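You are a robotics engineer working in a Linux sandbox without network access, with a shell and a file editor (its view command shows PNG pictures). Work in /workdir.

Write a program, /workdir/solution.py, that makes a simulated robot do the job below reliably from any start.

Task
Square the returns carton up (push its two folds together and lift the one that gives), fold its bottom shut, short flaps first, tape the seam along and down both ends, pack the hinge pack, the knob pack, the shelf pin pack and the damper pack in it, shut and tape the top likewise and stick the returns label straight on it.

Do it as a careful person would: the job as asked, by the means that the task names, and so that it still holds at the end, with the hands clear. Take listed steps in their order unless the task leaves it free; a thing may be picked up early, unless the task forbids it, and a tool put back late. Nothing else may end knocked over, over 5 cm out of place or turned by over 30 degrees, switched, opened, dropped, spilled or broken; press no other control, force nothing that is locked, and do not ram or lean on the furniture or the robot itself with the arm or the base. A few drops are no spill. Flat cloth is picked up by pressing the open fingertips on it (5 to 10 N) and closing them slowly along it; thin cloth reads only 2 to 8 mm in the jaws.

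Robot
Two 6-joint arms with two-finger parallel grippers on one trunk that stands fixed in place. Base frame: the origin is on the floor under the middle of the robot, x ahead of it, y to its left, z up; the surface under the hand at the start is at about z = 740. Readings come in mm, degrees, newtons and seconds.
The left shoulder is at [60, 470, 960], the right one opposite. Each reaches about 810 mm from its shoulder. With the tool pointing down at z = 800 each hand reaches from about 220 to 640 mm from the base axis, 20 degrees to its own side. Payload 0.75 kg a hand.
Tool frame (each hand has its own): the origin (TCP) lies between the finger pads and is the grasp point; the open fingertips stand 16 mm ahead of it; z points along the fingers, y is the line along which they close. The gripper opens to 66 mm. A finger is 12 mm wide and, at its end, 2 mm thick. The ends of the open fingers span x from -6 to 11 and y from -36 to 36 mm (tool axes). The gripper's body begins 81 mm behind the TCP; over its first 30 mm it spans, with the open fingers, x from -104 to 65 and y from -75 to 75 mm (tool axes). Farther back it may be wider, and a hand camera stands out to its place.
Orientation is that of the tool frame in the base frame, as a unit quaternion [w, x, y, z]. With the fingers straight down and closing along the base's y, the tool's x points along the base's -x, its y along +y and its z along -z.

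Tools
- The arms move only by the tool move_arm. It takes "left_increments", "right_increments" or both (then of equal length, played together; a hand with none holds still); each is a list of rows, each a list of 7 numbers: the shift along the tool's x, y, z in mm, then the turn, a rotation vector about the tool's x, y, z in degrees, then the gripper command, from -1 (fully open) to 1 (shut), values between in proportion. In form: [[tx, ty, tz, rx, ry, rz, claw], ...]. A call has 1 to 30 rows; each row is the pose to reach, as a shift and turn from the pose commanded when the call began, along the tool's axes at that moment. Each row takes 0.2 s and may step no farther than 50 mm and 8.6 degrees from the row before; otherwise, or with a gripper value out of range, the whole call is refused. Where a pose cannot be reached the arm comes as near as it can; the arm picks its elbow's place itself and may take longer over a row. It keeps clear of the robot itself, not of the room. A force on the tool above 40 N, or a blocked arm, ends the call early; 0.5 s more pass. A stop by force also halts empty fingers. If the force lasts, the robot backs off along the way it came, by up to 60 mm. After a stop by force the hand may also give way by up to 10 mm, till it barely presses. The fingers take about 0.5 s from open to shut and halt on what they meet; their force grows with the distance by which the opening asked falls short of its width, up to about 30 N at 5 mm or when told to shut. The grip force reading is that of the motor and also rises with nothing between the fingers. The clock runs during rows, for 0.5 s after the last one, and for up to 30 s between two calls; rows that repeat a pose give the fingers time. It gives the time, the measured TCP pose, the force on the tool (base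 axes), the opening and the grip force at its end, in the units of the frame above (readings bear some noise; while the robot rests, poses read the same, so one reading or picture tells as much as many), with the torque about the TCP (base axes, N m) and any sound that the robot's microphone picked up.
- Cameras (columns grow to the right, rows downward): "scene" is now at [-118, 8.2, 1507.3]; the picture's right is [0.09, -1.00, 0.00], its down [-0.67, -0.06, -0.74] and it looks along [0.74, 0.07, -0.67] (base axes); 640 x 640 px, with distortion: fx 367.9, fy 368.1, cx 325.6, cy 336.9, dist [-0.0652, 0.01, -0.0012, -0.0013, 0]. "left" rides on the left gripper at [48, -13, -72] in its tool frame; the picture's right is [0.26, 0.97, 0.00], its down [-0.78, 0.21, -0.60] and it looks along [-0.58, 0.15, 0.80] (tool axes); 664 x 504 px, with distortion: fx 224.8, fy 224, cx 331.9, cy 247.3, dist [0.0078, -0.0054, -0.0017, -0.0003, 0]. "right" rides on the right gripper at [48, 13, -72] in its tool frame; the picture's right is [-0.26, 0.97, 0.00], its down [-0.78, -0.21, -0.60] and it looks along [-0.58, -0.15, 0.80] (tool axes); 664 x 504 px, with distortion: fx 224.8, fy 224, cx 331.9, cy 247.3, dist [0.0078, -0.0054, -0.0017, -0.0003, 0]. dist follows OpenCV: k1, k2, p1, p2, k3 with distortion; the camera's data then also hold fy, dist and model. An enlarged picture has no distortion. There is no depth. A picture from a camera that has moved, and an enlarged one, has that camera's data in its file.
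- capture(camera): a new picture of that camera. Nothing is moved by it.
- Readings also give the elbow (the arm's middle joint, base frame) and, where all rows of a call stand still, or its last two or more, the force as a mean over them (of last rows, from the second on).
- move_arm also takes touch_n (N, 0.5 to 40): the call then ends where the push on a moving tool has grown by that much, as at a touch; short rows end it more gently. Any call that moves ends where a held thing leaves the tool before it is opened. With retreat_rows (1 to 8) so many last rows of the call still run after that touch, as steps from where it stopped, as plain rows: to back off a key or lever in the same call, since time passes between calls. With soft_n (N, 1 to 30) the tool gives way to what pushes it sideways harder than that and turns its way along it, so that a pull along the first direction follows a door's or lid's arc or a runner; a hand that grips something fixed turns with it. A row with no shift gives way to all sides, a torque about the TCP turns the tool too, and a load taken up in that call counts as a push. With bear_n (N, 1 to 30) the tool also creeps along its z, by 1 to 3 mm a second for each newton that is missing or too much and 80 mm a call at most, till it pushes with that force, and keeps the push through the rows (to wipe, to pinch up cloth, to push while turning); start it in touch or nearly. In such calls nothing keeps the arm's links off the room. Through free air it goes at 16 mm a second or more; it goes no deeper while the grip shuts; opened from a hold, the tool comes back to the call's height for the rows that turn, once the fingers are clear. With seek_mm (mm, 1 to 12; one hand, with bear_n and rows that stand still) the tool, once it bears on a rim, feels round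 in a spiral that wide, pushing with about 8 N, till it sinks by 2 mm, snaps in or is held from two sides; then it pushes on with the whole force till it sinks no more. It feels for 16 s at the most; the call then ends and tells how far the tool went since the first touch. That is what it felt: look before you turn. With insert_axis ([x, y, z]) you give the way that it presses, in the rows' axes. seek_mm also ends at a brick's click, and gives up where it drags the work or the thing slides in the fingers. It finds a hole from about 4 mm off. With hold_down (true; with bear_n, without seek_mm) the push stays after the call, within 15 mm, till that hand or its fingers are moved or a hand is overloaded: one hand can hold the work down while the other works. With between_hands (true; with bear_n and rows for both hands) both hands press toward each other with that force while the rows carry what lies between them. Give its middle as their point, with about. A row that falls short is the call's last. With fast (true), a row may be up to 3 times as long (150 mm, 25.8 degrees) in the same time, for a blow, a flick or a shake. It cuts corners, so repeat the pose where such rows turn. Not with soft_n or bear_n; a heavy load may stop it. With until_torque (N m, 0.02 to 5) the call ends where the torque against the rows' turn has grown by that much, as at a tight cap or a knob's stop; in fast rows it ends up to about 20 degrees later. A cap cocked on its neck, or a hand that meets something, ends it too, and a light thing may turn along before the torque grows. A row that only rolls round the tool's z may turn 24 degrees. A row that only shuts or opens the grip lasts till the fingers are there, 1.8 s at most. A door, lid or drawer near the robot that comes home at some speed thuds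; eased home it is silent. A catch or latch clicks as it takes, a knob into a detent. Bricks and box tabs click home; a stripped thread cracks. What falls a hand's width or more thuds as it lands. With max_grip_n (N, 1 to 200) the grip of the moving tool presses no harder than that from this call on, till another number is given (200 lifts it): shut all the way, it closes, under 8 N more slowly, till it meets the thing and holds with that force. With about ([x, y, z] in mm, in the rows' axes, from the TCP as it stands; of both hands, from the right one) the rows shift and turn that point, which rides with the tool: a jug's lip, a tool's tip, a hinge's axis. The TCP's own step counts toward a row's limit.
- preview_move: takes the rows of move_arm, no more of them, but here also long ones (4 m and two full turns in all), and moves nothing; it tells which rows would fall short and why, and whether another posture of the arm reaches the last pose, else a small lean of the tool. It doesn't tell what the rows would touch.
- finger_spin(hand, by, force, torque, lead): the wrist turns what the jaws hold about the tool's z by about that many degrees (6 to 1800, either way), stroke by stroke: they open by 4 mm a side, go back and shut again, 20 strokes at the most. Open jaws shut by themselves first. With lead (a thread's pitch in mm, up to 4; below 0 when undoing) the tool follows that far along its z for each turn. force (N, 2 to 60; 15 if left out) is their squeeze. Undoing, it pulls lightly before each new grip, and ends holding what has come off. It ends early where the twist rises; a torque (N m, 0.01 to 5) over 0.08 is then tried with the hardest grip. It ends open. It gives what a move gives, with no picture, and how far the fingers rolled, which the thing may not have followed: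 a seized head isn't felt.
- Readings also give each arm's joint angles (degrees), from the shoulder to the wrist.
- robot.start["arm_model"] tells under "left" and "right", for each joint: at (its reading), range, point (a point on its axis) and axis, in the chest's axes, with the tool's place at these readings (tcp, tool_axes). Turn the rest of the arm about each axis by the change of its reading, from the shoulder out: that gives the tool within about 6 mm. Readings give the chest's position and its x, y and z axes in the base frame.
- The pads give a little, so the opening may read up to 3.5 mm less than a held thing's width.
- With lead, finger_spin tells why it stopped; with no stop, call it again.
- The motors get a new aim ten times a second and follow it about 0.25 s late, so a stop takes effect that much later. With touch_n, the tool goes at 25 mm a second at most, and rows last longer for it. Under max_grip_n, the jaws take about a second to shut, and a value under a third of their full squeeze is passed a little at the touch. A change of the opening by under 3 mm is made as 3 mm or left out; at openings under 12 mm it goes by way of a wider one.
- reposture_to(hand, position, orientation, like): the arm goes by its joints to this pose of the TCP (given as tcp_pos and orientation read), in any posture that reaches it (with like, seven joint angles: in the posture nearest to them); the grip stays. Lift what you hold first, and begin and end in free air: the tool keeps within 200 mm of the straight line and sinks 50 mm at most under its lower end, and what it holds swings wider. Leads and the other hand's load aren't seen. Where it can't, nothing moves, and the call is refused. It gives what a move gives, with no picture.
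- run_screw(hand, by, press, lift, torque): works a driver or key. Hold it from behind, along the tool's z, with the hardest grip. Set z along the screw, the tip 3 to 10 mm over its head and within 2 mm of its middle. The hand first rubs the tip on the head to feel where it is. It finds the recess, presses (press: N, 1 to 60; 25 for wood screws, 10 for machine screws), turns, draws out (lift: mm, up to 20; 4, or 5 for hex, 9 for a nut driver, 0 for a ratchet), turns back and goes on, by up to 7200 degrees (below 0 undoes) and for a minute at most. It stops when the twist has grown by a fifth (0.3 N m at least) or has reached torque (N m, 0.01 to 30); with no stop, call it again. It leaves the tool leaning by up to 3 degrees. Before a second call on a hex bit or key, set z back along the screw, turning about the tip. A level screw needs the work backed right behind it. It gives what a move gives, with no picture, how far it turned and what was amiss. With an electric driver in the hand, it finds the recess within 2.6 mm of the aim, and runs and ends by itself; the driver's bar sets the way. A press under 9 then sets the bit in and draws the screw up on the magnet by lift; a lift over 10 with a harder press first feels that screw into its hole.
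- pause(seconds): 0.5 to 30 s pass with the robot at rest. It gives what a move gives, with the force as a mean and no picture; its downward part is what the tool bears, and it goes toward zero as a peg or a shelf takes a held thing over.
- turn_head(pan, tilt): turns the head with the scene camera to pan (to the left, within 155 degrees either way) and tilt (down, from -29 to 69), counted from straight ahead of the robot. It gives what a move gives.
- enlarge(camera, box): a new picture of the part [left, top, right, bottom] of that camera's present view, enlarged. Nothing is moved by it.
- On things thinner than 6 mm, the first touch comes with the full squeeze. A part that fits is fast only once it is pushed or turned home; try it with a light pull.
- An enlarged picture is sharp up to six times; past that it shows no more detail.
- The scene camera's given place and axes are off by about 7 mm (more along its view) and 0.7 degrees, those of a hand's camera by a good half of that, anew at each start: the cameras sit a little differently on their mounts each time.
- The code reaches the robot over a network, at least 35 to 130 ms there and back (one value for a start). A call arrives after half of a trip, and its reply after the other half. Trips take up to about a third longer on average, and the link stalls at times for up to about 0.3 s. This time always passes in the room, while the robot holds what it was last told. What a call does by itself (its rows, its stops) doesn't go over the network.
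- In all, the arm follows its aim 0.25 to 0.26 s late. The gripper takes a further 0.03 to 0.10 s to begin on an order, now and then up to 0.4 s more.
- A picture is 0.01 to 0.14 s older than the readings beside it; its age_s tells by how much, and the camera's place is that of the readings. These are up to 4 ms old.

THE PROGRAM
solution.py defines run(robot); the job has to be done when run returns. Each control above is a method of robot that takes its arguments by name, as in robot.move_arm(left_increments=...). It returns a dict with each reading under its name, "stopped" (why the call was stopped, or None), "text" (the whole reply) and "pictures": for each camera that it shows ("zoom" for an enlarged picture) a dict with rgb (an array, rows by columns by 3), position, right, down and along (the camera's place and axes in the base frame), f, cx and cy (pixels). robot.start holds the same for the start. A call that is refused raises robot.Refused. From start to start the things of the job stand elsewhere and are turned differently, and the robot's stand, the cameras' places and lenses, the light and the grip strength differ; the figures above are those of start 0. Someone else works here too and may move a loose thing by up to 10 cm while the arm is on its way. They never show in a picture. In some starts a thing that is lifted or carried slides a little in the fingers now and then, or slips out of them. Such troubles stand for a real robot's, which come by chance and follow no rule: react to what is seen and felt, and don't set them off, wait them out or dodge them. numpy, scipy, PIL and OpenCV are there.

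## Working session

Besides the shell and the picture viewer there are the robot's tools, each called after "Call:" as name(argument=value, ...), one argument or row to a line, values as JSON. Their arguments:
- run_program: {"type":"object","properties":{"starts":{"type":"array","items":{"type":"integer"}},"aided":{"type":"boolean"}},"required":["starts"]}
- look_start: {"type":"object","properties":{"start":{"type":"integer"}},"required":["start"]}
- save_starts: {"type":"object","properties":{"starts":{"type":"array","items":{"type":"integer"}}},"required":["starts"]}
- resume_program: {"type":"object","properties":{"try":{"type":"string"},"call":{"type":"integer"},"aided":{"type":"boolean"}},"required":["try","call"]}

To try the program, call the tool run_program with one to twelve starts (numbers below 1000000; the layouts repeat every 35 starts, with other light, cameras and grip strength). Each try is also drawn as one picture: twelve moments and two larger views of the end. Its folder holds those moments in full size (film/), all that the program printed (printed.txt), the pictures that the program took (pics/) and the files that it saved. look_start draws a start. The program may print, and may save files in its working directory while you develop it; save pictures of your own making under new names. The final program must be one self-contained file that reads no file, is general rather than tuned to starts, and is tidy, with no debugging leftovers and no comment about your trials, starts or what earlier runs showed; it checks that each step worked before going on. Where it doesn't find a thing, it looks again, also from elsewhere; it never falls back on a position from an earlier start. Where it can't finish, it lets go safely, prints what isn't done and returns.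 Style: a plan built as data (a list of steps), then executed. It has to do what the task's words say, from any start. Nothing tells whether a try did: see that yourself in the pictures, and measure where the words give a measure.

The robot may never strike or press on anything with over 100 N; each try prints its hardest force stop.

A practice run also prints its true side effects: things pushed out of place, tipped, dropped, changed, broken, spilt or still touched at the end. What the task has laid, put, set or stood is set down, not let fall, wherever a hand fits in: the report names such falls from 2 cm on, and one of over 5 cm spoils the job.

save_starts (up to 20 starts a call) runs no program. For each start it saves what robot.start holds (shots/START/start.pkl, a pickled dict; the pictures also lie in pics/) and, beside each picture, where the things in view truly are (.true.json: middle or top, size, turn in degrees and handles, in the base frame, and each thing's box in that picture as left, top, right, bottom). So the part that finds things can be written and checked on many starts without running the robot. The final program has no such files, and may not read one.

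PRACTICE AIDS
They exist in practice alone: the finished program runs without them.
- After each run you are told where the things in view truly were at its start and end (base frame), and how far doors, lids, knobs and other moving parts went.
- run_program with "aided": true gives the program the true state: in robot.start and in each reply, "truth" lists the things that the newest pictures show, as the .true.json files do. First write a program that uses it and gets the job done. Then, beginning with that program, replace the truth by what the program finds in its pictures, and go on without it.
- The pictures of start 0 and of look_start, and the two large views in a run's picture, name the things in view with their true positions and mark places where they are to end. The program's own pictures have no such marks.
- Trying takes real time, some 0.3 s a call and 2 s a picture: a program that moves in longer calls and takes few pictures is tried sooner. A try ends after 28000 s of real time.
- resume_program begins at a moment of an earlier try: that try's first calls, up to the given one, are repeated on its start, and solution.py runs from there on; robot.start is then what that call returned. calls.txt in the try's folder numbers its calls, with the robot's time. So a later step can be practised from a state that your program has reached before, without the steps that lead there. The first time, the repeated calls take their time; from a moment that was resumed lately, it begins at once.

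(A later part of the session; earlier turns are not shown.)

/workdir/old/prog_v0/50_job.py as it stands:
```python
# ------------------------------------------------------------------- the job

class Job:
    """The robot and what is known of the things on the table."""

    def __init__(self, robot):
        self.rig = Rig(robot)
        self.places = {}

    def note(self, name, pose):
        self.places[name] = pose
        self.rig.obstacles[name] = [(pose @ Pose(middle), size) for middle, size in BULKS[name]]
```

```bash
cd /workdir && cat prog/40_rig.py prog/50_job.py
```

```text
# ----------------------------------------------------------------- the robot

class Rig:
    """Moves the two arms through true poses and takes pictures with true camera poses."""

    def __init__(self, robot):
        self.robot = robot
        self.arms = {hand: Arm(hand) for hand in HANDS}
        self.left, self.right = self.arms["left"], self.arms["right"]
        self.obstacles = dict(FURNITURE)
        self.head_error = np.zeros(6)
        self.overview = None  # the last whole view of the scene camera
        self.last_view = None
        self.heard = ""  # the sounds since this was last emptied
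        self.chance = np.random.default_rng(0)
        self.read(robot.start)
        for arm in self.arms.values():
            arm.goal = arm.aim = arm.joints

    def call(self, control, **arguments):
        reply = getattr(self.robot, control)(**arguments)
        self.read(reply)
        self.heard += str(reply.get("heard", ""))
        return reply

    def read(self, reply):
        if "left_tcp_pos" not in reply:
            return
        self.readings = {key: value for key, value in reply.items() if key != "pictures"}
        for hand, arm in self.arms.items():
            rough = np.delete(reply[hand + "_joint angles"], 2)
            told = Pose(reply[hand + "_tcp_pos"], Rotation.from_quat(np.roll(reply[hand + "_orientation"], -1)).as_matrix())
            finer = [q for q in arm.nominal_postures(told) if np.abs(q - rough).max() < .5]
            arm.joints = (finer[0] + rough) / 2 if finer else rough

    def width(self, hand):
        return self.readings[hand + "_gripper_width"]

    # Moving

    def relax(self, hand):
        """Aims an arm at where it is, so that it presses on nothing and its aim is known exactly."""
        arm = self.arms[hand]
        arm.goal, arm.effort, arm.drift = arm.joints, np.zeros(6), np.zeros(6)
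        arm.aim = arm.joints - arm.lag(arm.joints, arm.drift)
        pose = arm.nominal(arm.aim)
        try:
            self.call("reposture_to", hand=hand, position=pose.p.tolist(), like=np.insert(arm.aim, 2, 0).tolist(),
                      orientation=np.roll(Rotation.from_matrix(pose.R).as_quat(), 1).tolist())
        except self.robot.Refused:
            arm.aim = arm.joints

    def play(self, rows, opening=None, **options):
        """Sends rows of motor aims to the arms, whose fingers go evenly to `opening` meanwhile.

        Raises Trouble if the robot stops short.
        """
        arguments = {}
        for hand, aims in rows.items():
            arm = self.arms[hand]
            steps = [arm.nominal(arm.aim).inverse @ arm.nominal(aim) for aim in aims]
            widths = np.linspace(arm.opening, arm.opening if opening is None else opening, len(aims) + 1)[1:]
            arm.opening = widths[-1]
            arguments[hand + "_increments"] = [np.r_[step.p, turn_of(step.R), 1 - 2 * width / OPEN].tolist()
                                               for step, width in zip(steps, widths)]
        reply = self.call("move_arm", **arguments, **options)
        reason = reply["stopped"] or next((key for key in reply if "out of reach" in key), None)
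        for hand, aims in rows.items():
            self.arms[hand].aim = aims[-1]
        if reason:
            for hand in HANDS:
                self.relax(hand)
            raise Trouble(f"a move ended early ({reason})")

    def move(self, speed=150, dwell=0, opening=None, **paths):
        """Takes one or both hands through waypoints, in step with each other.

        A waypoint is a Pose or a Press, reached on a straight line, or a posture, reached by the joints.
        """
        paths = {hand: path if isinstance(path, list) else [path] for hand, path in paths.items()}
        states = {hand: [np.r_[self.arms[hand].goal, self.arms[hand].effort]] for hand in paths}
        for k in range(max(map(len, paths.values()))):
            legs = {hand: self.leg(self.arms[hand], states[hand][-1], path[min(k, len(path) - 1)])
                    for hand, path in paths.items()}
            shares = np.linspace(0, 1, max(map(len, legs.values())))[1:]
            for hand, leg in legs.items():
                states[hand] += list(resample(leg, np.linspace(0, 1, len(leg)), shares))
        states = {hand: np.array(way) for hand, way in states.items()}
        clock = np.r_[0, np.cumsum(np.max([self.rows_for(self.arms[hand], way, speed)
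                                           for hand, way in states.items()], axis=0))]
        calls = int(clock[-1] / (26 - dwell)) + 1
        for k in range(calls):
            times = clock[-1] / calls * (k + eased(clock[-1] / calls))
            rows = {hand: [self.aim_for(self.arms[hand], state) for state in resample(way, clock, times)]
                    for hand, way in states.items()}
            self.play({hand: aims + aims[-1:] * dwell * (k == calls - 1) for hand, aims in rows.items()}, opening)

    @staticmethod
    def leg(arm, state, waypoint):
        """Postures and pressing torques, side by side, from a state to a waypoint."""
        if isinstance(waypoint, np.ndarray):
            way = np.linspace(state[:6], waypoint, int(np.abs(waypoint - state[:6]).max() / 2) + 2)
        else:
            way = arm.track(state[:6], [waypoint])
        effort = arm.torques(way[-1], waypoint.force, waypoint.at) if isinstance(waypoint, Press) else np.zeros(6)
        return np.hstack([way, np.linspace(state[6:], effort, len(way))])

    @staticmethod
    def rows_for(arm, states, speed):
        """How many rows of 0.2 s each step between states is to take."""
        aims = states[:, :6] + states[:, 6:] / STIFFNESS
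        places, _, links = arm.chain(aims)
        turned = norm(turn_of(links[-1][:-1].transpose(0, 2, 1) @ links[-1][1:]))
        return np.max([norm(np.diff(places[-1], axis=0)) / min(speed / 5, 32), turned / min(speed / 12, 6.2),
                       np.abs(np.diff(aims, axis=0)).max(1) / 12], axis=0) + 1e-6

    @staticmethod
    def aim_for(arm, state):
        """The motor aim that brings the joints to a state against weight and friction."""
        arm.drift = np.clip(arm.drift + np.clip((state[:6] - arm.goal) / .15, -1.2, 1.2), -1, 1)
        arm.goal, arm.effort = state[:6], state[6:]
        aim = arm.goal - arm.lag(arm.goal, arm.drift) + arm.effort / STIFFNESS
        return np.clip(aim, LIMITS[:, 0] + .5, LIMITS[:, 1] - .5)

    def grip(self, force=200, **openings):
        """Sets the opening of one or both hands."""
        if all((self.arms[hand].opening, self.arms[hand].squeeze) == (openings[hand], force) for hand in openings):
            return
        for hand, opening in openings.items():
            self.arms[hand].opening, self.arms[hand].squeeze = opening, force
        self.play({hand: [self.arms[hand].aim] * 3 for hand in openings}, max_grip_n=force)

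    # Keeping clear

    def clearance(self, hand, postures, ignore=(), opening=None, carried=None):
        """For each posture, the least distance of the arm from the obstacles and from the other arm."""
        centres, radii = self.arms[hand].balls(postures, opening, carried)
        gaps = [box_distance(box, centres) for name, boxes in self.obstacles.items() if name not in ignore
                for box in boxes]
        for other in self.arms.values():
            if other.name != hand and other.name not in ignore:
                others, other_radii = other.balls(other.goal)
                gaps.append((norm(centres[:, :, None] - others[0]) - other_radii).min(-1) - 10)
        return (np.min(gaps, axis=0) - radii).min(-1)

    def way_is_clear(self, hand, corners, margin=28):
        """Whether a way through postures keeps a margin, or near its ends as much as they have."""
        way = np.vstack([np.linspace(a, b, int(np.abs(b - a).max() / 3) + 2) for a, b in zip(corners, corners[1:])])
        centres = self.arms[hand].balls(way)[0]
        gone = np.r_[0, np.cumsum(norm(np.diff(centres, axis=0)).max(1))]
        gaps = self.clearance(hand, way)
        needed = np.minimum(gaps[0] - 2 + .15 * gone, gaps[-1] - 2 + .15 * (gone[-1] - gone))
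        return np.all(gaps > np.minimum(needed, margin))

    def route(self, hand, end):
        """Postures that lead an arm clear of everything to the posture `end`."""
        arm = self.arms[hand]

        def raised(q, height):
            above = arm.postures(arm.pose_at(q) + height * Z)
            near = [p for p in above if np.abs(p - q).max() < 70]
            return near[0] if near else np.clip(q - vec(0, height / 8, 0, 0, 0, 0), *(LIMITS + (4, -4)).T)

        start = arm.goal
        vias = [[]] + [[raised(start, height), raised(end, height)] for height in (50, 100, 170, 250)]
        for spread in np.repeat((10, 20, 30, 45), 50):
            pair = [q + self.chance.normal(size=6) * spread * vec(.8, .7, .7, 1, 1, 1) - vec(.4, .6, 0, 0, 0, 0) * spread
                    for q in (start, end)]
            vias.append([np.clip(q, *(LIMITS + (4, -4)).T) for q in pair])
        for via in vias:
            if self.way_is_clear(hand, [start, *via, end]):
                return [*via, end]
        raise Unreachable(f"the {hand} arm has no clear way to {arm.pose_at(end).p.round()}")

    def posture_for(self, hand, poses):
        """A posture at the first pose from which the arm can go on through the others."""
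        arm = self.arms[hand]
        for q in sorted(arm.postures(poses[0]), key=lambda q: abs(q[3]) + .3 * np.abs(q - arm.goal).max()):
            try:
                arm.track(q, poses[1:])
                return q
            except Unreachable:
                continue
        raise Unreachable(f"the {hand} hand cannot work at {poses[-1].p.round()}")

    def room_for(self, hand, poses, ignore=(), opening=None, carried=None):
        """The least distance from the obstacles of a hand that follows these poses; very low if it cannot."""
        arm = self.arms[hand]
        if not all(arm.postures(pose, margin=10) for pose in poses[::-1]):
            return -np.inf
        try:
            way = arm.track(self.posture_for(hand, poses), poses[1:])
        except Unreachable:
            return -np.inf
        return self.clearance(hand, way, HANDS + tuple(ignore), opening, carried).min()

    def travel(self, hand, goal, then=(), opening=None):
        """Takes a hand through free air to a posture, or to a pose from which it can follow `then`."""
        arm = self.arms[hand]
        end = goal if isinstance(goal, np.ndarray) else self.posture_for(hand, [goal, *then])
        other = self.arms[other_hand(hand)]
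        if not other.effort.any() and self.clearance(hand, end, ignore=self.obstacles)[0] < 10:
            self.move(speed=200, **{other.name: self.route(other.name, REST)})
        if np.abs(end - arm.goal).max() > .05 or opening not in (None, arm.opening):
            self.move(speed=200, opening=opening, **{hand: self.route(hand, end)})

    # Looking

    def look(self, camera="scene", at=None, span=500):
        """A new view; with `at`, of the scene camera enlarged to show `span` mm around that place."""
        if at is None:
            view = View(self.call("capture", camera=camera)["pictures"][camera])
        else:
            whole = self.overview
            size = len(whole.value)
            half = min(span / 2 * whole.lens[0, 0] / (whole.pose.inverse @ at)[2], size / 2)
            middle = np.clip(whole.pixels(at), half, size - half)
            box = [int(edge) for edge in np.r_[middle - half, middle + half]]
            view = View(self.call("enlarge", camera=camera, box=box)["pictures"]["zoom"], whole.balance)
        if camera == "scene":
            view.pose = view.told.nudged(self.head_error)
            self.overview = view if at is None else self.overview
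        elif self.arms[camera].camera:
            view.pose = self.arms[camera].pose @ self.arms[camera].camera
        self.last_view = view
        return view


def resample(rows, times, new_times):
    return np.column_stack([np.interp(new_times, times, column) for column in np.transpose(rows)])


def eased(rows):
    """Shares of a way that takes this many rows at full speed, with a gentle start and stop."""
    speeds = np.r_[.5, np.ones(int(np.ceil(max(rows - 1.3, 0)))), .55, .25]
    return np.cumsum(speeds) / speeds.sum()
# ------------------------------------------------------------ knowing things

TABLE_PARTS = [(vec(430, 130, TABLE), 760), (vec(430, -380, TABLE), 900)]  # middle, span
OUTLOOKS = {  # postures from which a hand's camera sees the table, with the joints well apart
    "left": [(68, 1, 126, -100, 17, -79), (59, 6, 91, -4, 60, -129), (29, 37, 71, 52, 76, -127),
             (-6, -6, 146, 64, 73, -140), (12, -6, 140, 76, 44, -69), (-15, -28, 141, 73, 77, 149)],
    "right": [(-40, -28, 124, 53, 80, 140), (6, 16, 94, 25, 77, -14), (-41, -9, 130, 43, 91, -119),
              (65, 7, 80, -18, 92, -123), (41, -30, 158, -74, 24, -15), (34, 24, 75, -5, 97, -13)],
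}


def apart(one, other, period=360):
    """How far two poses on the table differ: the shift, plus 1 mm for each degree of turn."""
    return norm((one.p - other.p)[:2]) + abs(wrap(one.yaw - other.yaw, period))


class Job:
    """The robot and what is known of the things on the table."""

    def __init__(self, robot):
        self.rig = Rig(robot)
        self.carton = None
        self.places = {}  # the poses of the other things
        self.held = {}  # for a hand: the thing in it, and the tool's pose in that thing's frame
        self.packed = {}  # the poses of the packs in the carton, in its frame
        self.spots = {}  # where the carton is worked on

    def note(self, name, pose):
        self.places[name] = pose
        self.rig.obstacles[name] = [(pose @ Pose(middle), size) for middle, size in BULKS[name]]
        return pose

    def note_carton(self, carton):
        self.carton, self.rig.obstacles["carton"] = carton, carton.plates
        for name, pose in self.packed.items():
            self.note(name, carton.pose @ pose)
        return carton

    def note_held(self, hand, name, hold):
        arm, (weight, middle, balls) = self.rig.arms[hand], LOADS[name]
        self.held[hand] = name, hold
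        arm.load, arm.carried = (weight, hold.inverse @ middle), np.c_[hold.inverse @ balls[:, :3], balls[:, 3]]
        if name != "label":
            self.rig.obstacles.pop(name, None)

    def note_empty(self, hand):
        self.held.pop(hand, None)
        self.rig.arms[hand].load, self.rig.arms[hand].carried = None, NOTHING

    def views(self, near, span):
        """Views, made as they are asked for: of a place, with the arms out of the way, and from the hands."""
        rig = self.rig
        yield rig.look(at=near, span=span)
        for hand in HANDS:
            rig.travel(hand, REST)
        for middle, width in [(near, 1.3 * span)] + TABLE_PARTS:
            yield rig.look(at=middle, span=width)
        for hand in sorted(set(HANDS) - set(self.held)):
            for posture in OUTLOOKS[hand]:
                rig.travel(hand, vec(*posture))
                yield rig.look(hand)
            rig.travel(hand, REST)

    def find(self, name, *views):
        """Finds a thing in the given views, or else in new ones."""
        near = self.places[name] @ BULKS[name][0][0] if name in self.places else TABLE_PARTS[0][0]
        for view in chain(views, self.views(near, 520)):
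            pose = find_on_table(view, **LOOKS[name])
            if pose:
                return self.note(name, pose)
        raise Trouble(f"the {name} is nowhere to be seen")

    def see_carton(self, *guesses, views=(), hands=()):
        """Finds the carton, which is expected to be much like one of the guesses; the hands' cameras can help."""
        guesses = guesses or (self.carton,)
        for view in chain(views, self.views(guesses[0].pose.p, 640)):
            def score(carton):
                return view.agreement(carton.shape, "brown")

            best = max((guess.fitted([view]) for guess in guesses), key=score)
            if score(best) < .92:
                elsewhere = filter(None, (guess.sought(view) for guess in guesses))
                best = max([best] + [guess.fitted([view]) for guess in elsewhere], key=score)
            if score(best) > .85:
                return self.note_carton(best.fitted([view, *map(self.rig.look, hands)]))
        raise Trouble("the carton is not to be seen as it should be")


def survey(job):
    """Finds all things, and with them what the arms' readings and the cameras' places are off by."""
    rig = job.rig
    for hand in HANDS:
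        rig.relax(hand)
    rig.move(speed=250, opening=OPEN, left=REST, right=REST)
    rig.call("turn_head", pan=-10, tilt=52)
    rig.obstacles["leaflet"] = leaflet_in(rig.look())

    def find_all():
        views = [rig.look(at=middle, span=span) for middle, span in TABLE_PARTS]
        carton = job.see_carton(job.carton or Carton(Pose(TABLE_PARTS[1][0], LYING), FLAT), views=views[::-1])
        return views, [carton.pose] + [job.find(name, *views[::1 if name != "tape gun" else -1]) for name in LOOKS]

    before, shots = find_all()[1], []
    for hand, arm in rig.arms.items():
        for posture in OUTLOOKS[hand]:
            rig.travel(hand, vec(*posture))
            shots.append((rig.look(hand), arm, arm.joints))
        rig.travel(hand, REST)
    views, after = find_all()
    if max(apart(one, other, 180) for one, other in zip(before, after)) > 12:
        raise Trouble("something was moved while the hands were looking")
    calibrate(job, views, shots)
    choose_spots(job)


def choose_spots(job):
    """Lays out the work so that both hands reach it and it keeps off the label feeder and the tape gun."""
    def room(x, y):
        rim = [(x + dx, y + dy, LABEL_LEVEL) for dx in range(0, 166, 15) for dy in range(0, 127, 14)]
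        beyond = [(x + dx, y - 320, GUN_LEVEL) for dx in range(-140, 141, 20)]
        gap = min(gap_to(job.rig.obstacles["label"], np.array(rim)), gap_to(job.rig.obstacles["tape gun"], np.array(beyond)))
        return min(gap, 25) + x / 20 - abs(y + 150) / 40

    ahead = min((job.places["label"] @ LABEL_SHAPE[0])[:, 0].min() - 108, 385)
    turning = max(((x, y) for x in (385, 370, 355) for y in range(-110, x - 556, -10)), key=lambda spot: room(*spot))
    for name, (x, y, yaw) in dict(bench=(ahead, (ahead - 450) / 2, -90), turning=(*turning, -90),
                                  taping=(max(ahead + 15, 370), -138, -36)).items():
        job.spots[name] = Pose((x, y, 0), turn(yaw * Z))


def leaflet_in(view):
    """A box that covers the leaflet, which stands behind the work."""
    for front in range(620, 900, 10):
        if view.shows("white", [(front, y, TABLE) for y in range(-650, -150, 10)]).mean() > .2:
            return [(Pose((front + 105, -300, TABLE + 150)), (200, 760, 300))]
    return []


def calibrate(job, views, shots):
    """Fits the errors of the scene camera, the arms and their cameras, so that all pictures show the same things."""
    rig = job.rig
    marks = {name: (job.places[name], LOOKS[name]["shape"], LOOKS[name]["colour"]) for name in [*PACKS, "tape gun"]}
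    marks["carton"] = job.carton.pose, moved(job.carton.pose.inverse, job.carton.shape), "card"
    mounts = {arm.name: arm.nominal(joints).inverse @ view.told for view, arm, joints in shots}

    def split(x):
        return x[:6], dict(zip(HANDS, x[6:42].reshape(2, 18))), dict(zip(marks, x[42:].reshape(-1, 3)))

    def sights(x):
        head, errors, slides = split(x)
        shapes = [(moved(pose.slid(slides[name]), shape), colour) for name, (pose, shape, colour) in marks.items()]
        seen = []
        for view in views:
            view.pose = view.told.nudged(head)
            seen += [(view, *mark) for mark in shapes]
        for view, arm, joints in shots:
            tool = arm.pose_at(joints, errors[arm.name][:12])
            view.pose = tool @ mounts[arm.name].nudged(errors[arm.name][12:])
            seen += [(view, *mark) for mark in shapes] + [(view, moved(tool, [FINGER, FINGER * (1, -1, 1)]), "dark")]
        return seen

    arm_spread = np.r_[.6, .6, .6, 2.5, 1.5, 1.5, 3, 3, 2, .25, .25, .4, 3.5, 3.5, 3.5, .4, .4, .4]
    spread = np.r_[5, 5, 9, .6, .6, .6, arm_spread, arm_spread, np.tile((25, 25, 5), len(marks))]
    x, edges, _ = fit_outlines(sights, spread, (30, 16, 8, 4, 3))
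    if edges < 600:
        raise Trouble("the hands' pictures do not fit those of the scene camera")
    rig.head_error, errors, slides = split(x)
    for hand, arm in rig.arms.items():
        arm.error, arm.camera = errors[hand][:12], mounts[hand].nudged(errors[hand][12:])
    sights(x)
    job.see_carton(job.carton.but(pose=job.carton.pose.slid(slides["carton"])), views=views[::-1])
    for name in LOOKS:
        job.find(name, *views[::1 if name != "tape gun" else -1])
```

```bash
cd /workdir && cat prog/60_carry.py prog/70_carton.py
```

```text
# ------------------------------------------------------------ carrying packs

ENDS = {"left": -1, "right": 1}  # the end of the carton at which each hand works
PILES = {  # for each pack: where it goes along the carton, and the pack under it
    "hinge pack": (-46, None), "knob pack": (55, None),
    "shelf pin pack": (-40, "hinge pack"), "damper pack": (53, "knob pack"),
}
PACK_GRIP = 15


def both(rig, way, **options):
    """Moves both hands at once; way(end) gives the waypoints for the hand at that end."""
    rig.move(**{hand: way(end) for hand, end in ENDS.items()}, **options)


def take_stations(rig, way):
    """Brings each hand through free air to the first of its waypoints."""
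    for hand, end in ENDS.items():
        first, *rest = way(end)
        rig.travel(hand, first, rest)


def leaning(degrees):
    """A tool that points down and by so much toward +x, with its housing on the upper side."""
    return turn(-degrees * Y) @ np.diag([-1., 1, -1])


def in_order(cost, *choices):
    """All combinations of the choices, the cheapest first."""
    return sorted(product(*choices), key=lambda choice: cost(*choice))


def pack_opening(name):
    return min(PACKS[name][1][1] + 16, OPEN)


def feel_level(rig, hand, pose):
    """By how much the fingertips are higher than in this pose when they rest on what is under them."""
    for depth in (2.5, 5, 7.5, 10):
        rig.move(speed=60, dwell=1, **{hand: pose - depth * Z})
        height = (rig.arms[hand].pose @ TIP - pose @ TIP)[2]
        if height > 1.8 - depth:
            return height
    raise Trouble(f"the {hand} hand feels nothing under it")


def drag(rig, hand, touch, shift, opening):
    """Slides a thing over the table under the fingertips."""
    rig.travel(hand, touch + 50 * Z, [touch, touch + shift], opening=opening)
    rig.move(**{hand: touch + 10 * Z})
    touch += feel_level(rig, hand, touch) * Z
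    rig.move(speed=70, **{hand: [Press(touch, -7 * Z), Press(touch + shift, 3.5 * unit(shift) - 7 * Z)]})
    rig.move(speed=100, **{hand: [touch + shift, touch + shift + 60 * Z]})


def room_with(job, name, hold, poses):
    balls = LOADS[name][2]
    return job.rig.room_for("left", poses, [name], pack_opening(name), np.c_[hold.inverse @ balls[:, :3], balls[:, 3]])


def plan_carry(job, name, goals, height):
    """The plainest way for the left hand to take a pack and set it down, from a height, on one of the goals."""
    place, size = job.places[name], PACKS[name][1]
    for flip, lean, offset, slant in in_order(
            lambda flip, lean, offset, slant: abs(lean - 5) + 1.5 * abs(offset) + 9 * slant,
            (0, 180), (-30, -15, 0, 8, 16, 24, 32, 42), (0, -10, 10, -20, 20), (0, 1)):
        hold = placing(3 * X, (offset, 0, size[2] / 2 - 7), turn(flip * Z) @ leaning(lean))
        grasp = place @ hold
        above = grasp + 25 * Z - 60 * grasp.R[:, 2] if slant else grasp + 60 * Z
        if (job.rig.room_for("left", [above, grasp], [name], pack_opening(name)) > 3
                and room_with(job, name, hold, [grasp + 5 * Z, above]) > 3):
            for goal in goals:
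                if room_with(job, name, hold, [goal @ hold + height * Z, goal @ hold + 8 * Z]) > 6:
                    return hold, above, goal, height
    return None


def carry(job, name, hold, above, goal, height):
    """Takes a pack with the left hand and sets it down."""
    rig, before, width = job.rig, job.places[name], PACKS[name][1][1]
    rig.travel("left", above, [before @ hold], opening=pack_opening(name))
    above = rig.left.target
    now = job.find(name, rig.look("left"))
    if apart(before, now, 180) > 16 or apart(rig.left.target, above) > 1:
        raise Trouble(f"the {name} has been moved")
    rig.move(speed=90, dwell=1, left=before @ hold + (now.p - before.p))
    rig.grip(PACK_GRIP, left=0)
    if abs(rig.width("left") - width) > 8:
        raise Trouble(f"the fingers have missed the {name}")
    job.note_held("left", name, hold)
    rig.move(speed=100, left=[rig.left.target + 8 * Z, above])
    rig.travel("left", goal @ hold + height * Z, [goal @ hold])
    if rig.width("left") < width - 12:
        raise Trouble(f"the {name} has slipped out")
    set_down(job, goal, height)


def set_down(job, goal, height):
    """Lowers the held pack on to its goal, lets go and rises again."""
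    rig, (name, hold) = job.rig, job.held["left"]
    rig.move(speed=110, dwell=1, left=goal @ hold + 2 * Z)
    job.note_empty("left")
    rig.grip(left=pack_opening(name))
    job.note(name, goal)
    rig.move(left=goal @ hold + height * Z)


def footprint(name, pose):
    return pose @ LOADS[name][2][:, :3]


def work_area(job):
    """The room that the carton and the low parts of the hands will need."""
    return [(job.spots["bench"] + TABLE * Z, (290, 225, 200)), (job.spots["taping"] + TABLE * Z, (310, 240, 200)),
            (job.spots["turning"] @ Pose((100, 0, TABLE)), (560, 380, 200))]


def others_than(job, name):
    return [box for key, boxes in job.rig.obstacles.items() if key not in (name, "table") for box in boxes]


def parking_places(job, name):
    """Poses for a pack at the left of the work area, well clear of all else."""
    area, others = work_area(job), others_than(job, name)
    places = (Pose((x, y, TABLE + PACKS[name][1][2] / 2), turn(yaw * Z))
              for y, x, yaw in product(range(305, 140, -15), range(305, 540, 15), (-90, -45, 0)))
    return [pose for pose in places if gap_to(area, footprint(name, pose)) > 6 and gap_to(others, footprint(name, pose)) > 22]


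def plan_drag(job, name):
    """A way to slide a pack that cannot be gripped toward the left arm: hand, touch and shift."""
    rig, place, others = job.rig, job.places[name], others_than(job, name)
    outline = footprint(name, place)
    shifts = [length * vec(cos(way), sin(way), 0) for length in (60, 120, 180, 240) for way in range(0, 360, 12)]
    for shift in sorted(shifts, key=lambda shift: norm((place.p + shift)[:2] - (400, 200)) + norm(shift) / 3)[:50]:
        if gap_to(others, np.vstack([outline + shift * k / 8 for k in range(1, 9)])) < min(gap_to(others, outline), 8):
            continue
        for (hand, arm), lean in product(rig.arms.items(), (30, 40, 50)):
            heading = angle_of(*(place.p - arm.shoulder)[:2])
            touch = placing(TIP, place @ (PACKS[name][1] * Z / 2) - 4 * unit(shift), turn(heading * Z) @ leaning(lean))
            if rig.room_for(hand, [touch + 50 * Z, touch, touch + shift, touch + shift + 60 * Z], [name], 22) > 5:
                return hand, touch, shift
    return None


def park(job, names):
    """Carries one of these packs out of the work area, or else slides one nearer."""
    for name in names:
        way = plan_carry(job, name, parking_places(job, name), 60)
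        if way:
            carry(job, name, *way)
            return job.find(name, job.rig.look("left"))
    for name in names:
        way = plan_drag(job, name)
        if way:
            drag(job.rig, *way, opening=22)
            job.rig.travel(way[0], REST)
            job.note(name, job.places[name] + way[2])
            return job.find(name)
    raise Unreachable(f"there is no way to move the {names[0]} aside")


def make_room(job):
    for _ in range(3 * len(PACKS)):
        in_the_way = [name for name in PACKS if gap_to(work_area(job), footprint(name, job.places[name])) < 0]
        if not in_the_way:
            return
        park(job, sorted(in_the_way, key=lambda name: -job.places[name].p[1]))
    raise Trouble("packs still lie in the way")


def pack(job, name):
    rig, (along, under) = job.rig, PILES[name]
    colour, size = PACKS[name]
    rig.travel("right", REST)
    seat = Pose((along, 0, 5 - HEIGHT / 2 + size[2] / 2 + (PACKS[under][1][2] if under else 0)))
    for _ in range(3):
        way = plan_carry(job, name, [job.see_carton().pose @ seat], 205 - (PACKS[under][1][2] if under else 0))
        if way:
            break
        park(job, [name])
    else:
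        raise Unreachable(f"there is no way to put the {name} in the carton")
    carry(job, name, *way)
    job.packed[name] = seat
    inside = rig.look("left").silhouette([job.carton.pose @ block((0, 0, 0), (LENGTH, WIDTH, HEIGHT))])
    if np.sum(rig.last_view.mask(colour)[inside]) < 150:
        del job.packed[name]
        raise Trouble(f"the {name} is not to be seen in the carton")
# ------------------------------------------------------- erecting the carton

NEAR, FAR = -1, 1  # the carton's long sides


def from_end(end, pitch, roll=0):
    """A tool that comes from one end of the carton, pointing down by `pitch`; with no roll its housing is below."""
    up = vec(-end * sin(pitch), 0, cos(pitch))
    return axes((-end * cos(pitch), 0, -sin(pitch)), x=up * cos(roll) - Y * sin(roll))


def see_lying(job):
    return job.see_carton(*(job.carton.but(corner=corner) for corner in (FLAT, 35, 65, 90)))


class Squaring:
    """Where the hands go to square a carton that lies on its front wall."""

    def __init__(self, carton):
        self.carton, self.along = carton, carton.pose.R[:, 0]
        fold = carton.pose.p - self.along * (LENGTH + WIDTH * cos(carton.corner)) / 2
        self.base = Pose((*fold[:2], TABLE), turn(carton.pose.yaw * Z))
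        self.stop = self.base @ placing(TIP, -5 * X, leaning(23))  # the left hand at the fold that stays down

    def lifter(self, corner):
        """The right hand at the fold that gives."""
        return self.base @ placing(TIP, (LENGTH + 8 + WIDTH * cos(corner), 0, WIDTH * sin(corner) - 4), axes(-Z, x=X))

    def backing(self, corner):
        """The left hand at the wall that has come up."""
        tip = self.base @ vec(51.4 * cos(corner) / sin(corner) - 6, 0, 55)
        return placing(TIP, tip, turn(min(self.base.yaw, -85) * Z) @ leaning(60))

    def push(self, corner):
        """The force that bends the four creases."""
        return self.along * min(16, 300 * (LENGTH + WIDTH * cos(corner)) / (LENGTH * WIDTH * sin(corner)))

    def opened(self, corner):
        shift = self.along * WIDTH / 2 * (cos(corner) - cos(self.carton.corner))
        return self.carton.but(pose=self.carton.pose + shift, corner=corner)

    def room(self, job):
        """How far the carton and the hands keep from all else."""
        rig, aside = job.rig, 20 * self.along
        return min(gap_to(others_than(job, "carton"), np.vstack(self.carton.shape)),
                   rig.room_for("left", [self.stop - aside + 45 * Z, self.stop - aside, self.stop + 2 * aside],
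                                ["carton", "table"], 40),
                   rig.room_for("left", [self.backing(62), self.backing(115)], ["carton"], 40),
                   rig.room_for("right", [self.lifter(FLAT) + aside, self.lifter(115)], ["carton", "table"], 50))


def draw_near(job):
    """Slides the flat carton to where both hands have room at its folds."""
    for _ in range(4):
        carton = job.see_carton()
        wanted = (job.spots["turning"] @ (-70 * X) - carton.pose @ ((-70 - WIDTH / 2) * X)) * (1, 1, 0)
        if norm(wanted) < 60 and Squaring(carton).room(job) > 8:
            return
        shifts = (wanted + (x, y, 0) for x, y in in_order(np.hypot, range(-36, 37, 12), range(-36, 37, 12)))
        shift = max(shifts, key=lambda shift: min(Squaring(carton.but(pose=carton.pose + shift)).room(job), 20))
        drag(job.rig, "right", placing(TIP, (*carton.pose.p[:2], TABLE + 2 * CARD), leaning(0)), shift, OPEN)
    raise Trouble("the flat carton does not come along")


def square_up(job):
    """Pushes the two folds together, lifts the one that gives, and bends the walls a little past square."""
    rig, carton = job.rig, see_lying(job)
    work = Squaring(carton)
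    along, stop, lifter, backing, push, opened = work.along, work.stop, work.lifter, work.backing, work.push, work.opened
    first = min(max(carton.corner, FLAT), 62)
    beside = {"left": stop - 14 * along, "right": lifter(first) + 20 * along}
    for hand, opening in (("left", 40), ("right", 50)):
        rig.travel(hand, beside[hand] + 45 * Z, [beside[hand]], opening=opening)
    if apart(job.see_carton().pose, carton.pose) > 12:
        raise Trouble("the carton has been moved")
    rig.move(speed=100, left=beside["left"] + 6 * Z, right=beside["right"] + 4 * Z)
    stop += (feel_level(rig, "left", beside["left"]) + 1) * Z
    level = feel_level(rig, "right", beside["right"] - 2 * Z) * Z if first < 5 else 0 * Z
    rig.move(speed=60, left=[stop - 14 * along, stop], right=[beside["right"] + level, lifter(first) + level])
    for corners, speed, dwell in (([first], 50, 2), ([4, 7, 12], 15, 0), ([18, 22, 26, 30, 35, 42, 50, 62], 50, 0)):
        corners = [max(corner, first) for corner in corners]
        rig.move(speed=speed, dwell=dwell, left=[Press(stop, .8 * push(corner)) for corner in corners],
                 right=[Press(lifter(corner) + level, -push(corner)) for corner in corners])
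    rig.move(speed=80, left=stop - 10 * along + 5 * Z, right=lifter(62))
    if job.see_carton(opened(62), opened(FLAT)).corner < 40:
        raise Trouble("the fold has not come up")
    rig.move(opening=40 if base.yaw < -80 else 14, left=[backing(90), backing(62)])
    corners = np.linspace(62, 112, 7)
    rig.move(speed=70, dwell=12, left=[Press(backing(corner), 1.4 * push(corner)) for corner in corners],
             right=[Press(lifter(corner), -1.4 * push(corner)) for corner in corners])
    corners = np.linspace(112, 90, 4)
    rig.move(speed=70, left=[backing(corner) - 6 * along for corner in corners],
             right=[lifter(corner) + 3 * along for corner in corners])
    if abs(job.see_carton(opened(90)).corner - 90) > 15:
        raise Trouble("the carton has not come square")


def swing_over(job, hands, poses, force):
    """Lifts the carton between the hands, takes it through the poses and sets it down on the bench."""
    rig = job.rig
    end = Pose((*job.spots["bench"].p[:2], poses[-1].p[2]), poses[-1].R)
    lifted = [pose + 15 * Z for pose in poses + [end]]

    def clamp(pose, side):
        return Press(hands(pose, side), -side * force * pose.R[:, 0])

    both(rig, lambda side: [hands(poses[0], side), clamp(poses[0], side)], speed=60, dwell=2)
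    both(rig, lambda side: [clamp(pose, side) for pose in lifted], speed=110)
    both(rig, lambda side: clamp(end, side), speed=40)
    both(rig, lambda side: hands(end, side), speed=40)
    both(rig, lambda side: hands(end, side) + 55 * side * end.R[:, 0], speed=90)


def stand_up(job):
    """Clamps the squared carton by its end walls and stands it on its top flaps."""
    rig, start, spot = job.rig, job.carton.pose, job.spots["turning"]

    def hands(pose, end):
        return pose @ placing(TIP, (end * END, 34, 20), from_end(end, 0))

    poses = []
    for tilt in range(0, 91, 10):
        slid = start.slid(np.r_[(spot.p - start.p)[:2], spot.yaw - start.yaw] * min(tilt / 60, 1))
        height = TABLE + SIDE * cos(tilt) + (HEIGHT / 2 + FLAP) * sin(tilt)
        poses.append(Pose((*slid.p[:2], height), slid.R @ turn(-tilt * X)))
    rig.grip(right=0)
    rig.move(left=rig.left.target - 30 * start.R[:, 0] + 60 * Z)
    rig.travel("left", hands(start, -1) - 30 * start.R[:, 0], [hands(pose, -1) for pose in poses], opening=OPEN)
    rig.move(left=hands(start, -1) - 6 * start.R[:, 0],
             right=[start @ placing(TIP, (END + 2, 68, 12), axes((-1, -1, 0), x=Z)), hands(start, 1) + 34 * Z])
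    rig.move(speed=40, opening=OPEN, right=hands(start, 1))
    swing_over(job, hands, poses, 9)
    job.see_carton(Carton(job.spots["bench"], 82), hands=HANDS)


def turn_over(job):
    """Turns the carton upright: the left hand is the pivot, the right one rolls it."""
    rig, carton = job.rig, job.see_carton()
    start = carton.pose

    def hands(pose, end):
        R = pose.R @ from_end(1, 16 * pose.R[2, 2]) if end > 0 else start.R @ from_end(-1, 20, 180)
        return placing(TIP, pose @ vec(end * (END + 1), 0, -18), R)

    poses = [Pose((*start.p[:2], TABLE + SIDE * sin(tilt) + max((HEIGHT / 2 + FLAP) * cos(tilt), -TOP * cos(tilt))),
                  start.R @ turn(tilt * X)) for tilt in range(0, 181, 10)]
    rig.grip(left=0, right=OPEN)
    take_stations(rig, lambda end: [hands(start, end) + 40 * end * start.R[:, 0]] + [hands(pose, end) for pose in poses])
    swing_over(job, hands, poses, 10)
    job.see_carton(Carton(job.spots["bench"], 180 - carton.corner, lower=90), hands=HANDS)


def shove(job, spot):
    """Slides the carton to a spot, with the open fingers on two opposite corners."""
    rig = job.rig

    def at_corner(pose, end, gap=0, force=0):
        out = end * vec(cos(25), -sin(25), 0)
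        tip = end * vec(END - OPEN / 2 * sin(25), OPEN / 2 * cos(25) - SIDE, 0) + 20 * Z + (gap + 2) * out
        return Press(pose @ placing(TIP, tip, turn(-25 * Z) @ from_end(end, 25, 180)),
                     -force * end * pose.R @ vec(cos(35), -sin(35), 0))

    job.see_carton()
    for _ in range(3):
        start, goal = job.carton.pose, job.carton.but(pose=job.spots[spot])
        poses = [start.toward(goal.pose, k / 6) for k in range(7)]
        rig.grip(left=OPEN, right=OPEN)
        take_stations(rig, lambda end: [at_corner(start, end, 40)] + [at_corner(pose, end) for pose in poses])
        force = 6 if job.packed else 3
        both(rig, lambda end: at_corner(start, end, 0, force), speed=60)
        both(rig, lambda end: [at_corner(pose, end, 0, force) for pose in poses], speed=100)
        both(rig, lambda end: at_corner(goal.pose, end, 50), speed=80)
        if apart(job.see_carton(goal, hands=HANDS).pose, goal.pose) < 25:
            return
    raise Trouble("the carton does not slide to where it should")


# --------------------------------------------------------------------- flaps

def on_flap(pose, out, fold, R, reach, gap, force):
    """Fingertips, with the rotation R, on the flap at the side `out` of the carton, when it is folded so far."""
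    hinge = out * (LENGTH / 2, WIDTH / 2, 0) + Z * (HEIGHT / 2 - CARD * abs(out[0]))
    normal = out * cos(fold) + Z * sin(fold)
    tip = hinge + reach * (Z * cos(fold) - out * sin(fold)) + (CARD + gap) * normal
    return Press(pose @ placing(TIP, tip, R), -force * pose.R @ normal)


def fold_short_flaps(job):
    """Pushes both short flaps in, half way first and then flat."""
    rig = job.rig

    def pushing(end, fold, force=0, gap=0):
        return on_flap(job.carton.pose, end * X, fold, from_end(end, min(fold, 72)), 48, gap, force)

    job.see_carton()
    rig.grip(left=OPEN, right=OPEN)
    take_stations(rig, lambda end: [pushing(end, 0, gap=35), pushing(end, 45), pushing(end, 95)])
    both(rig, lambda end: [pushing(end, 0), pushing(end, 5, 4)], speed=50, dwell=2)
    both(rig, lambda end: [pushing(end, fold, 7) for fold in range(15, 66, 10)], speed=70)
    both(rig, lambda end: [pushing(end, 45), pushing(end, 15)])
    job.see_carton(job.carton.but(upper=vec(0, 30, 0, 30)))
    both(rig, lambda end: [pushing(end, fold, 5 * (fold > 40)) for fold in range(20, 96, 15)], speed=80, dwell=4)
    both(rig, lambda end: [pushing(end, fold) for fold in (80, 60, 40)] + [pushing(end, 30, gap=70)], speed=110)
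    if job.see_carton(job.carton.but(upper=vec(0, 50, 0, 50)), job.carton.but(upper=0), hands=HANDS).upper[1::2].min() < 20:
        raise Trouble("a short flap still stands up")


def crease_long_flap(job, side):
    """Each hand holds its short flap down with one finger and rolls the other finger over the long flap."""
    rig, pose = job.rig, job.carton.pose

    def fork(end, along, height, roll=0, force=0, opening=OPEN):
        R = from_end(end, 31, roll * side)
        finger = TIP - end * side * Y * (opening / 2 + 1)
        return Press(pose @ placing(finger, (end * along, side * 33, HEIGHT / 2 + height), R), -force * Z, finger)

    def way_in(end):
        return [fork(end, 175, 45), fork(end, 135, 45), fork(end, 102, 30)]

    def rolled(end, rolls, opening=OPEN):
        return [fork(end, 92, -roll / 40, roll, 12, opening) for roll in rolls]

    rig.grip(10, left=OPEN, right=OPEN)
    take_stations(rig, lambda end: way_in(end) + rolled(end, (0, 45, 90)))
    both(rig, way_in, speed=100)
    both(rig, lambda end: [fork(end, 95, 12, force=3), *rolled(end, [0])], speed=50)
    both(rig, lambda end: rolled(end, range(15, 91, 15)), speed=80)
    both(rig, lambda end: rolled(end, [90], 30), speed=12, opening=30)
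    rig.call("pause", seconds=6)
    both(rig, lambda end: rolled(end, [90]), speed=15, opening=OPEN)
    both(rig, lambda end: rolled(end, (75, 60)) + [fork(end, 92, 0, 60), fork(end, 135, 12, 60), fork(end, 175, 35, 60)],
         speed=80)
    flaps = np.maximum(job.carton.upper, vec(42 * (side == NEAR), 86, 42 * (side == FAR), 86))
    if job.see_carton(job.carton.but(upper=flaps), job.carton, hands=HANDS).upper[1 + side] < 22:
        raise Trouble("the long flap still stands up")


def press_long_flaps(job):
    """Presses both long flaps shut, so that they stay low enough for one hand to hold."""
    rig, pose = job.rig, job.carton.pose

    def pressing(end, fold, force=0, gap=0):
        R = turn(8 * (end > 0) * Z) @ from_end(end, 42, 180)
        return on_flap(pose @ Pose(6 * end * X), -end * Y, fold, R, 62, gap + 2.4, force)

    rig.grip(left=0, right=0)
    take_stations(rig, lambda end: [pressing(end, 42, gap=15) + 50 * Z + 40 * end * pose.R[:, 0], pressing(end, 90)])
    both(rig, lambda end: [pressing(end, 42, gap=25)])
    both(rig, lambda end: [pressing(end, 42, 1.5)] + [pressing(end, fold, 3.5) for fold in range(50, 91, 8)], speed=60)
    rig.call("pause", seconds=5)
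    height = max((pose.inverse @ arm.pose @ TIP)[2] for arm in rig.arms.values())
    both(rig, lambda end: [pressing(end, fold) for fold in (75, 60, 45)]
         + [pressing(end, 40) + 40 * Z, pressing(end, 40) + 40 * Z + 130 * end * pose.R[:, 0]], speed=110)
    job.see_carton(job.carton.but(upper=vec(52, 89, 52, 89)), hands=HANDS)
    if height > TOP + 14:
        raise Trouble("the long flaps do not go flat")
```

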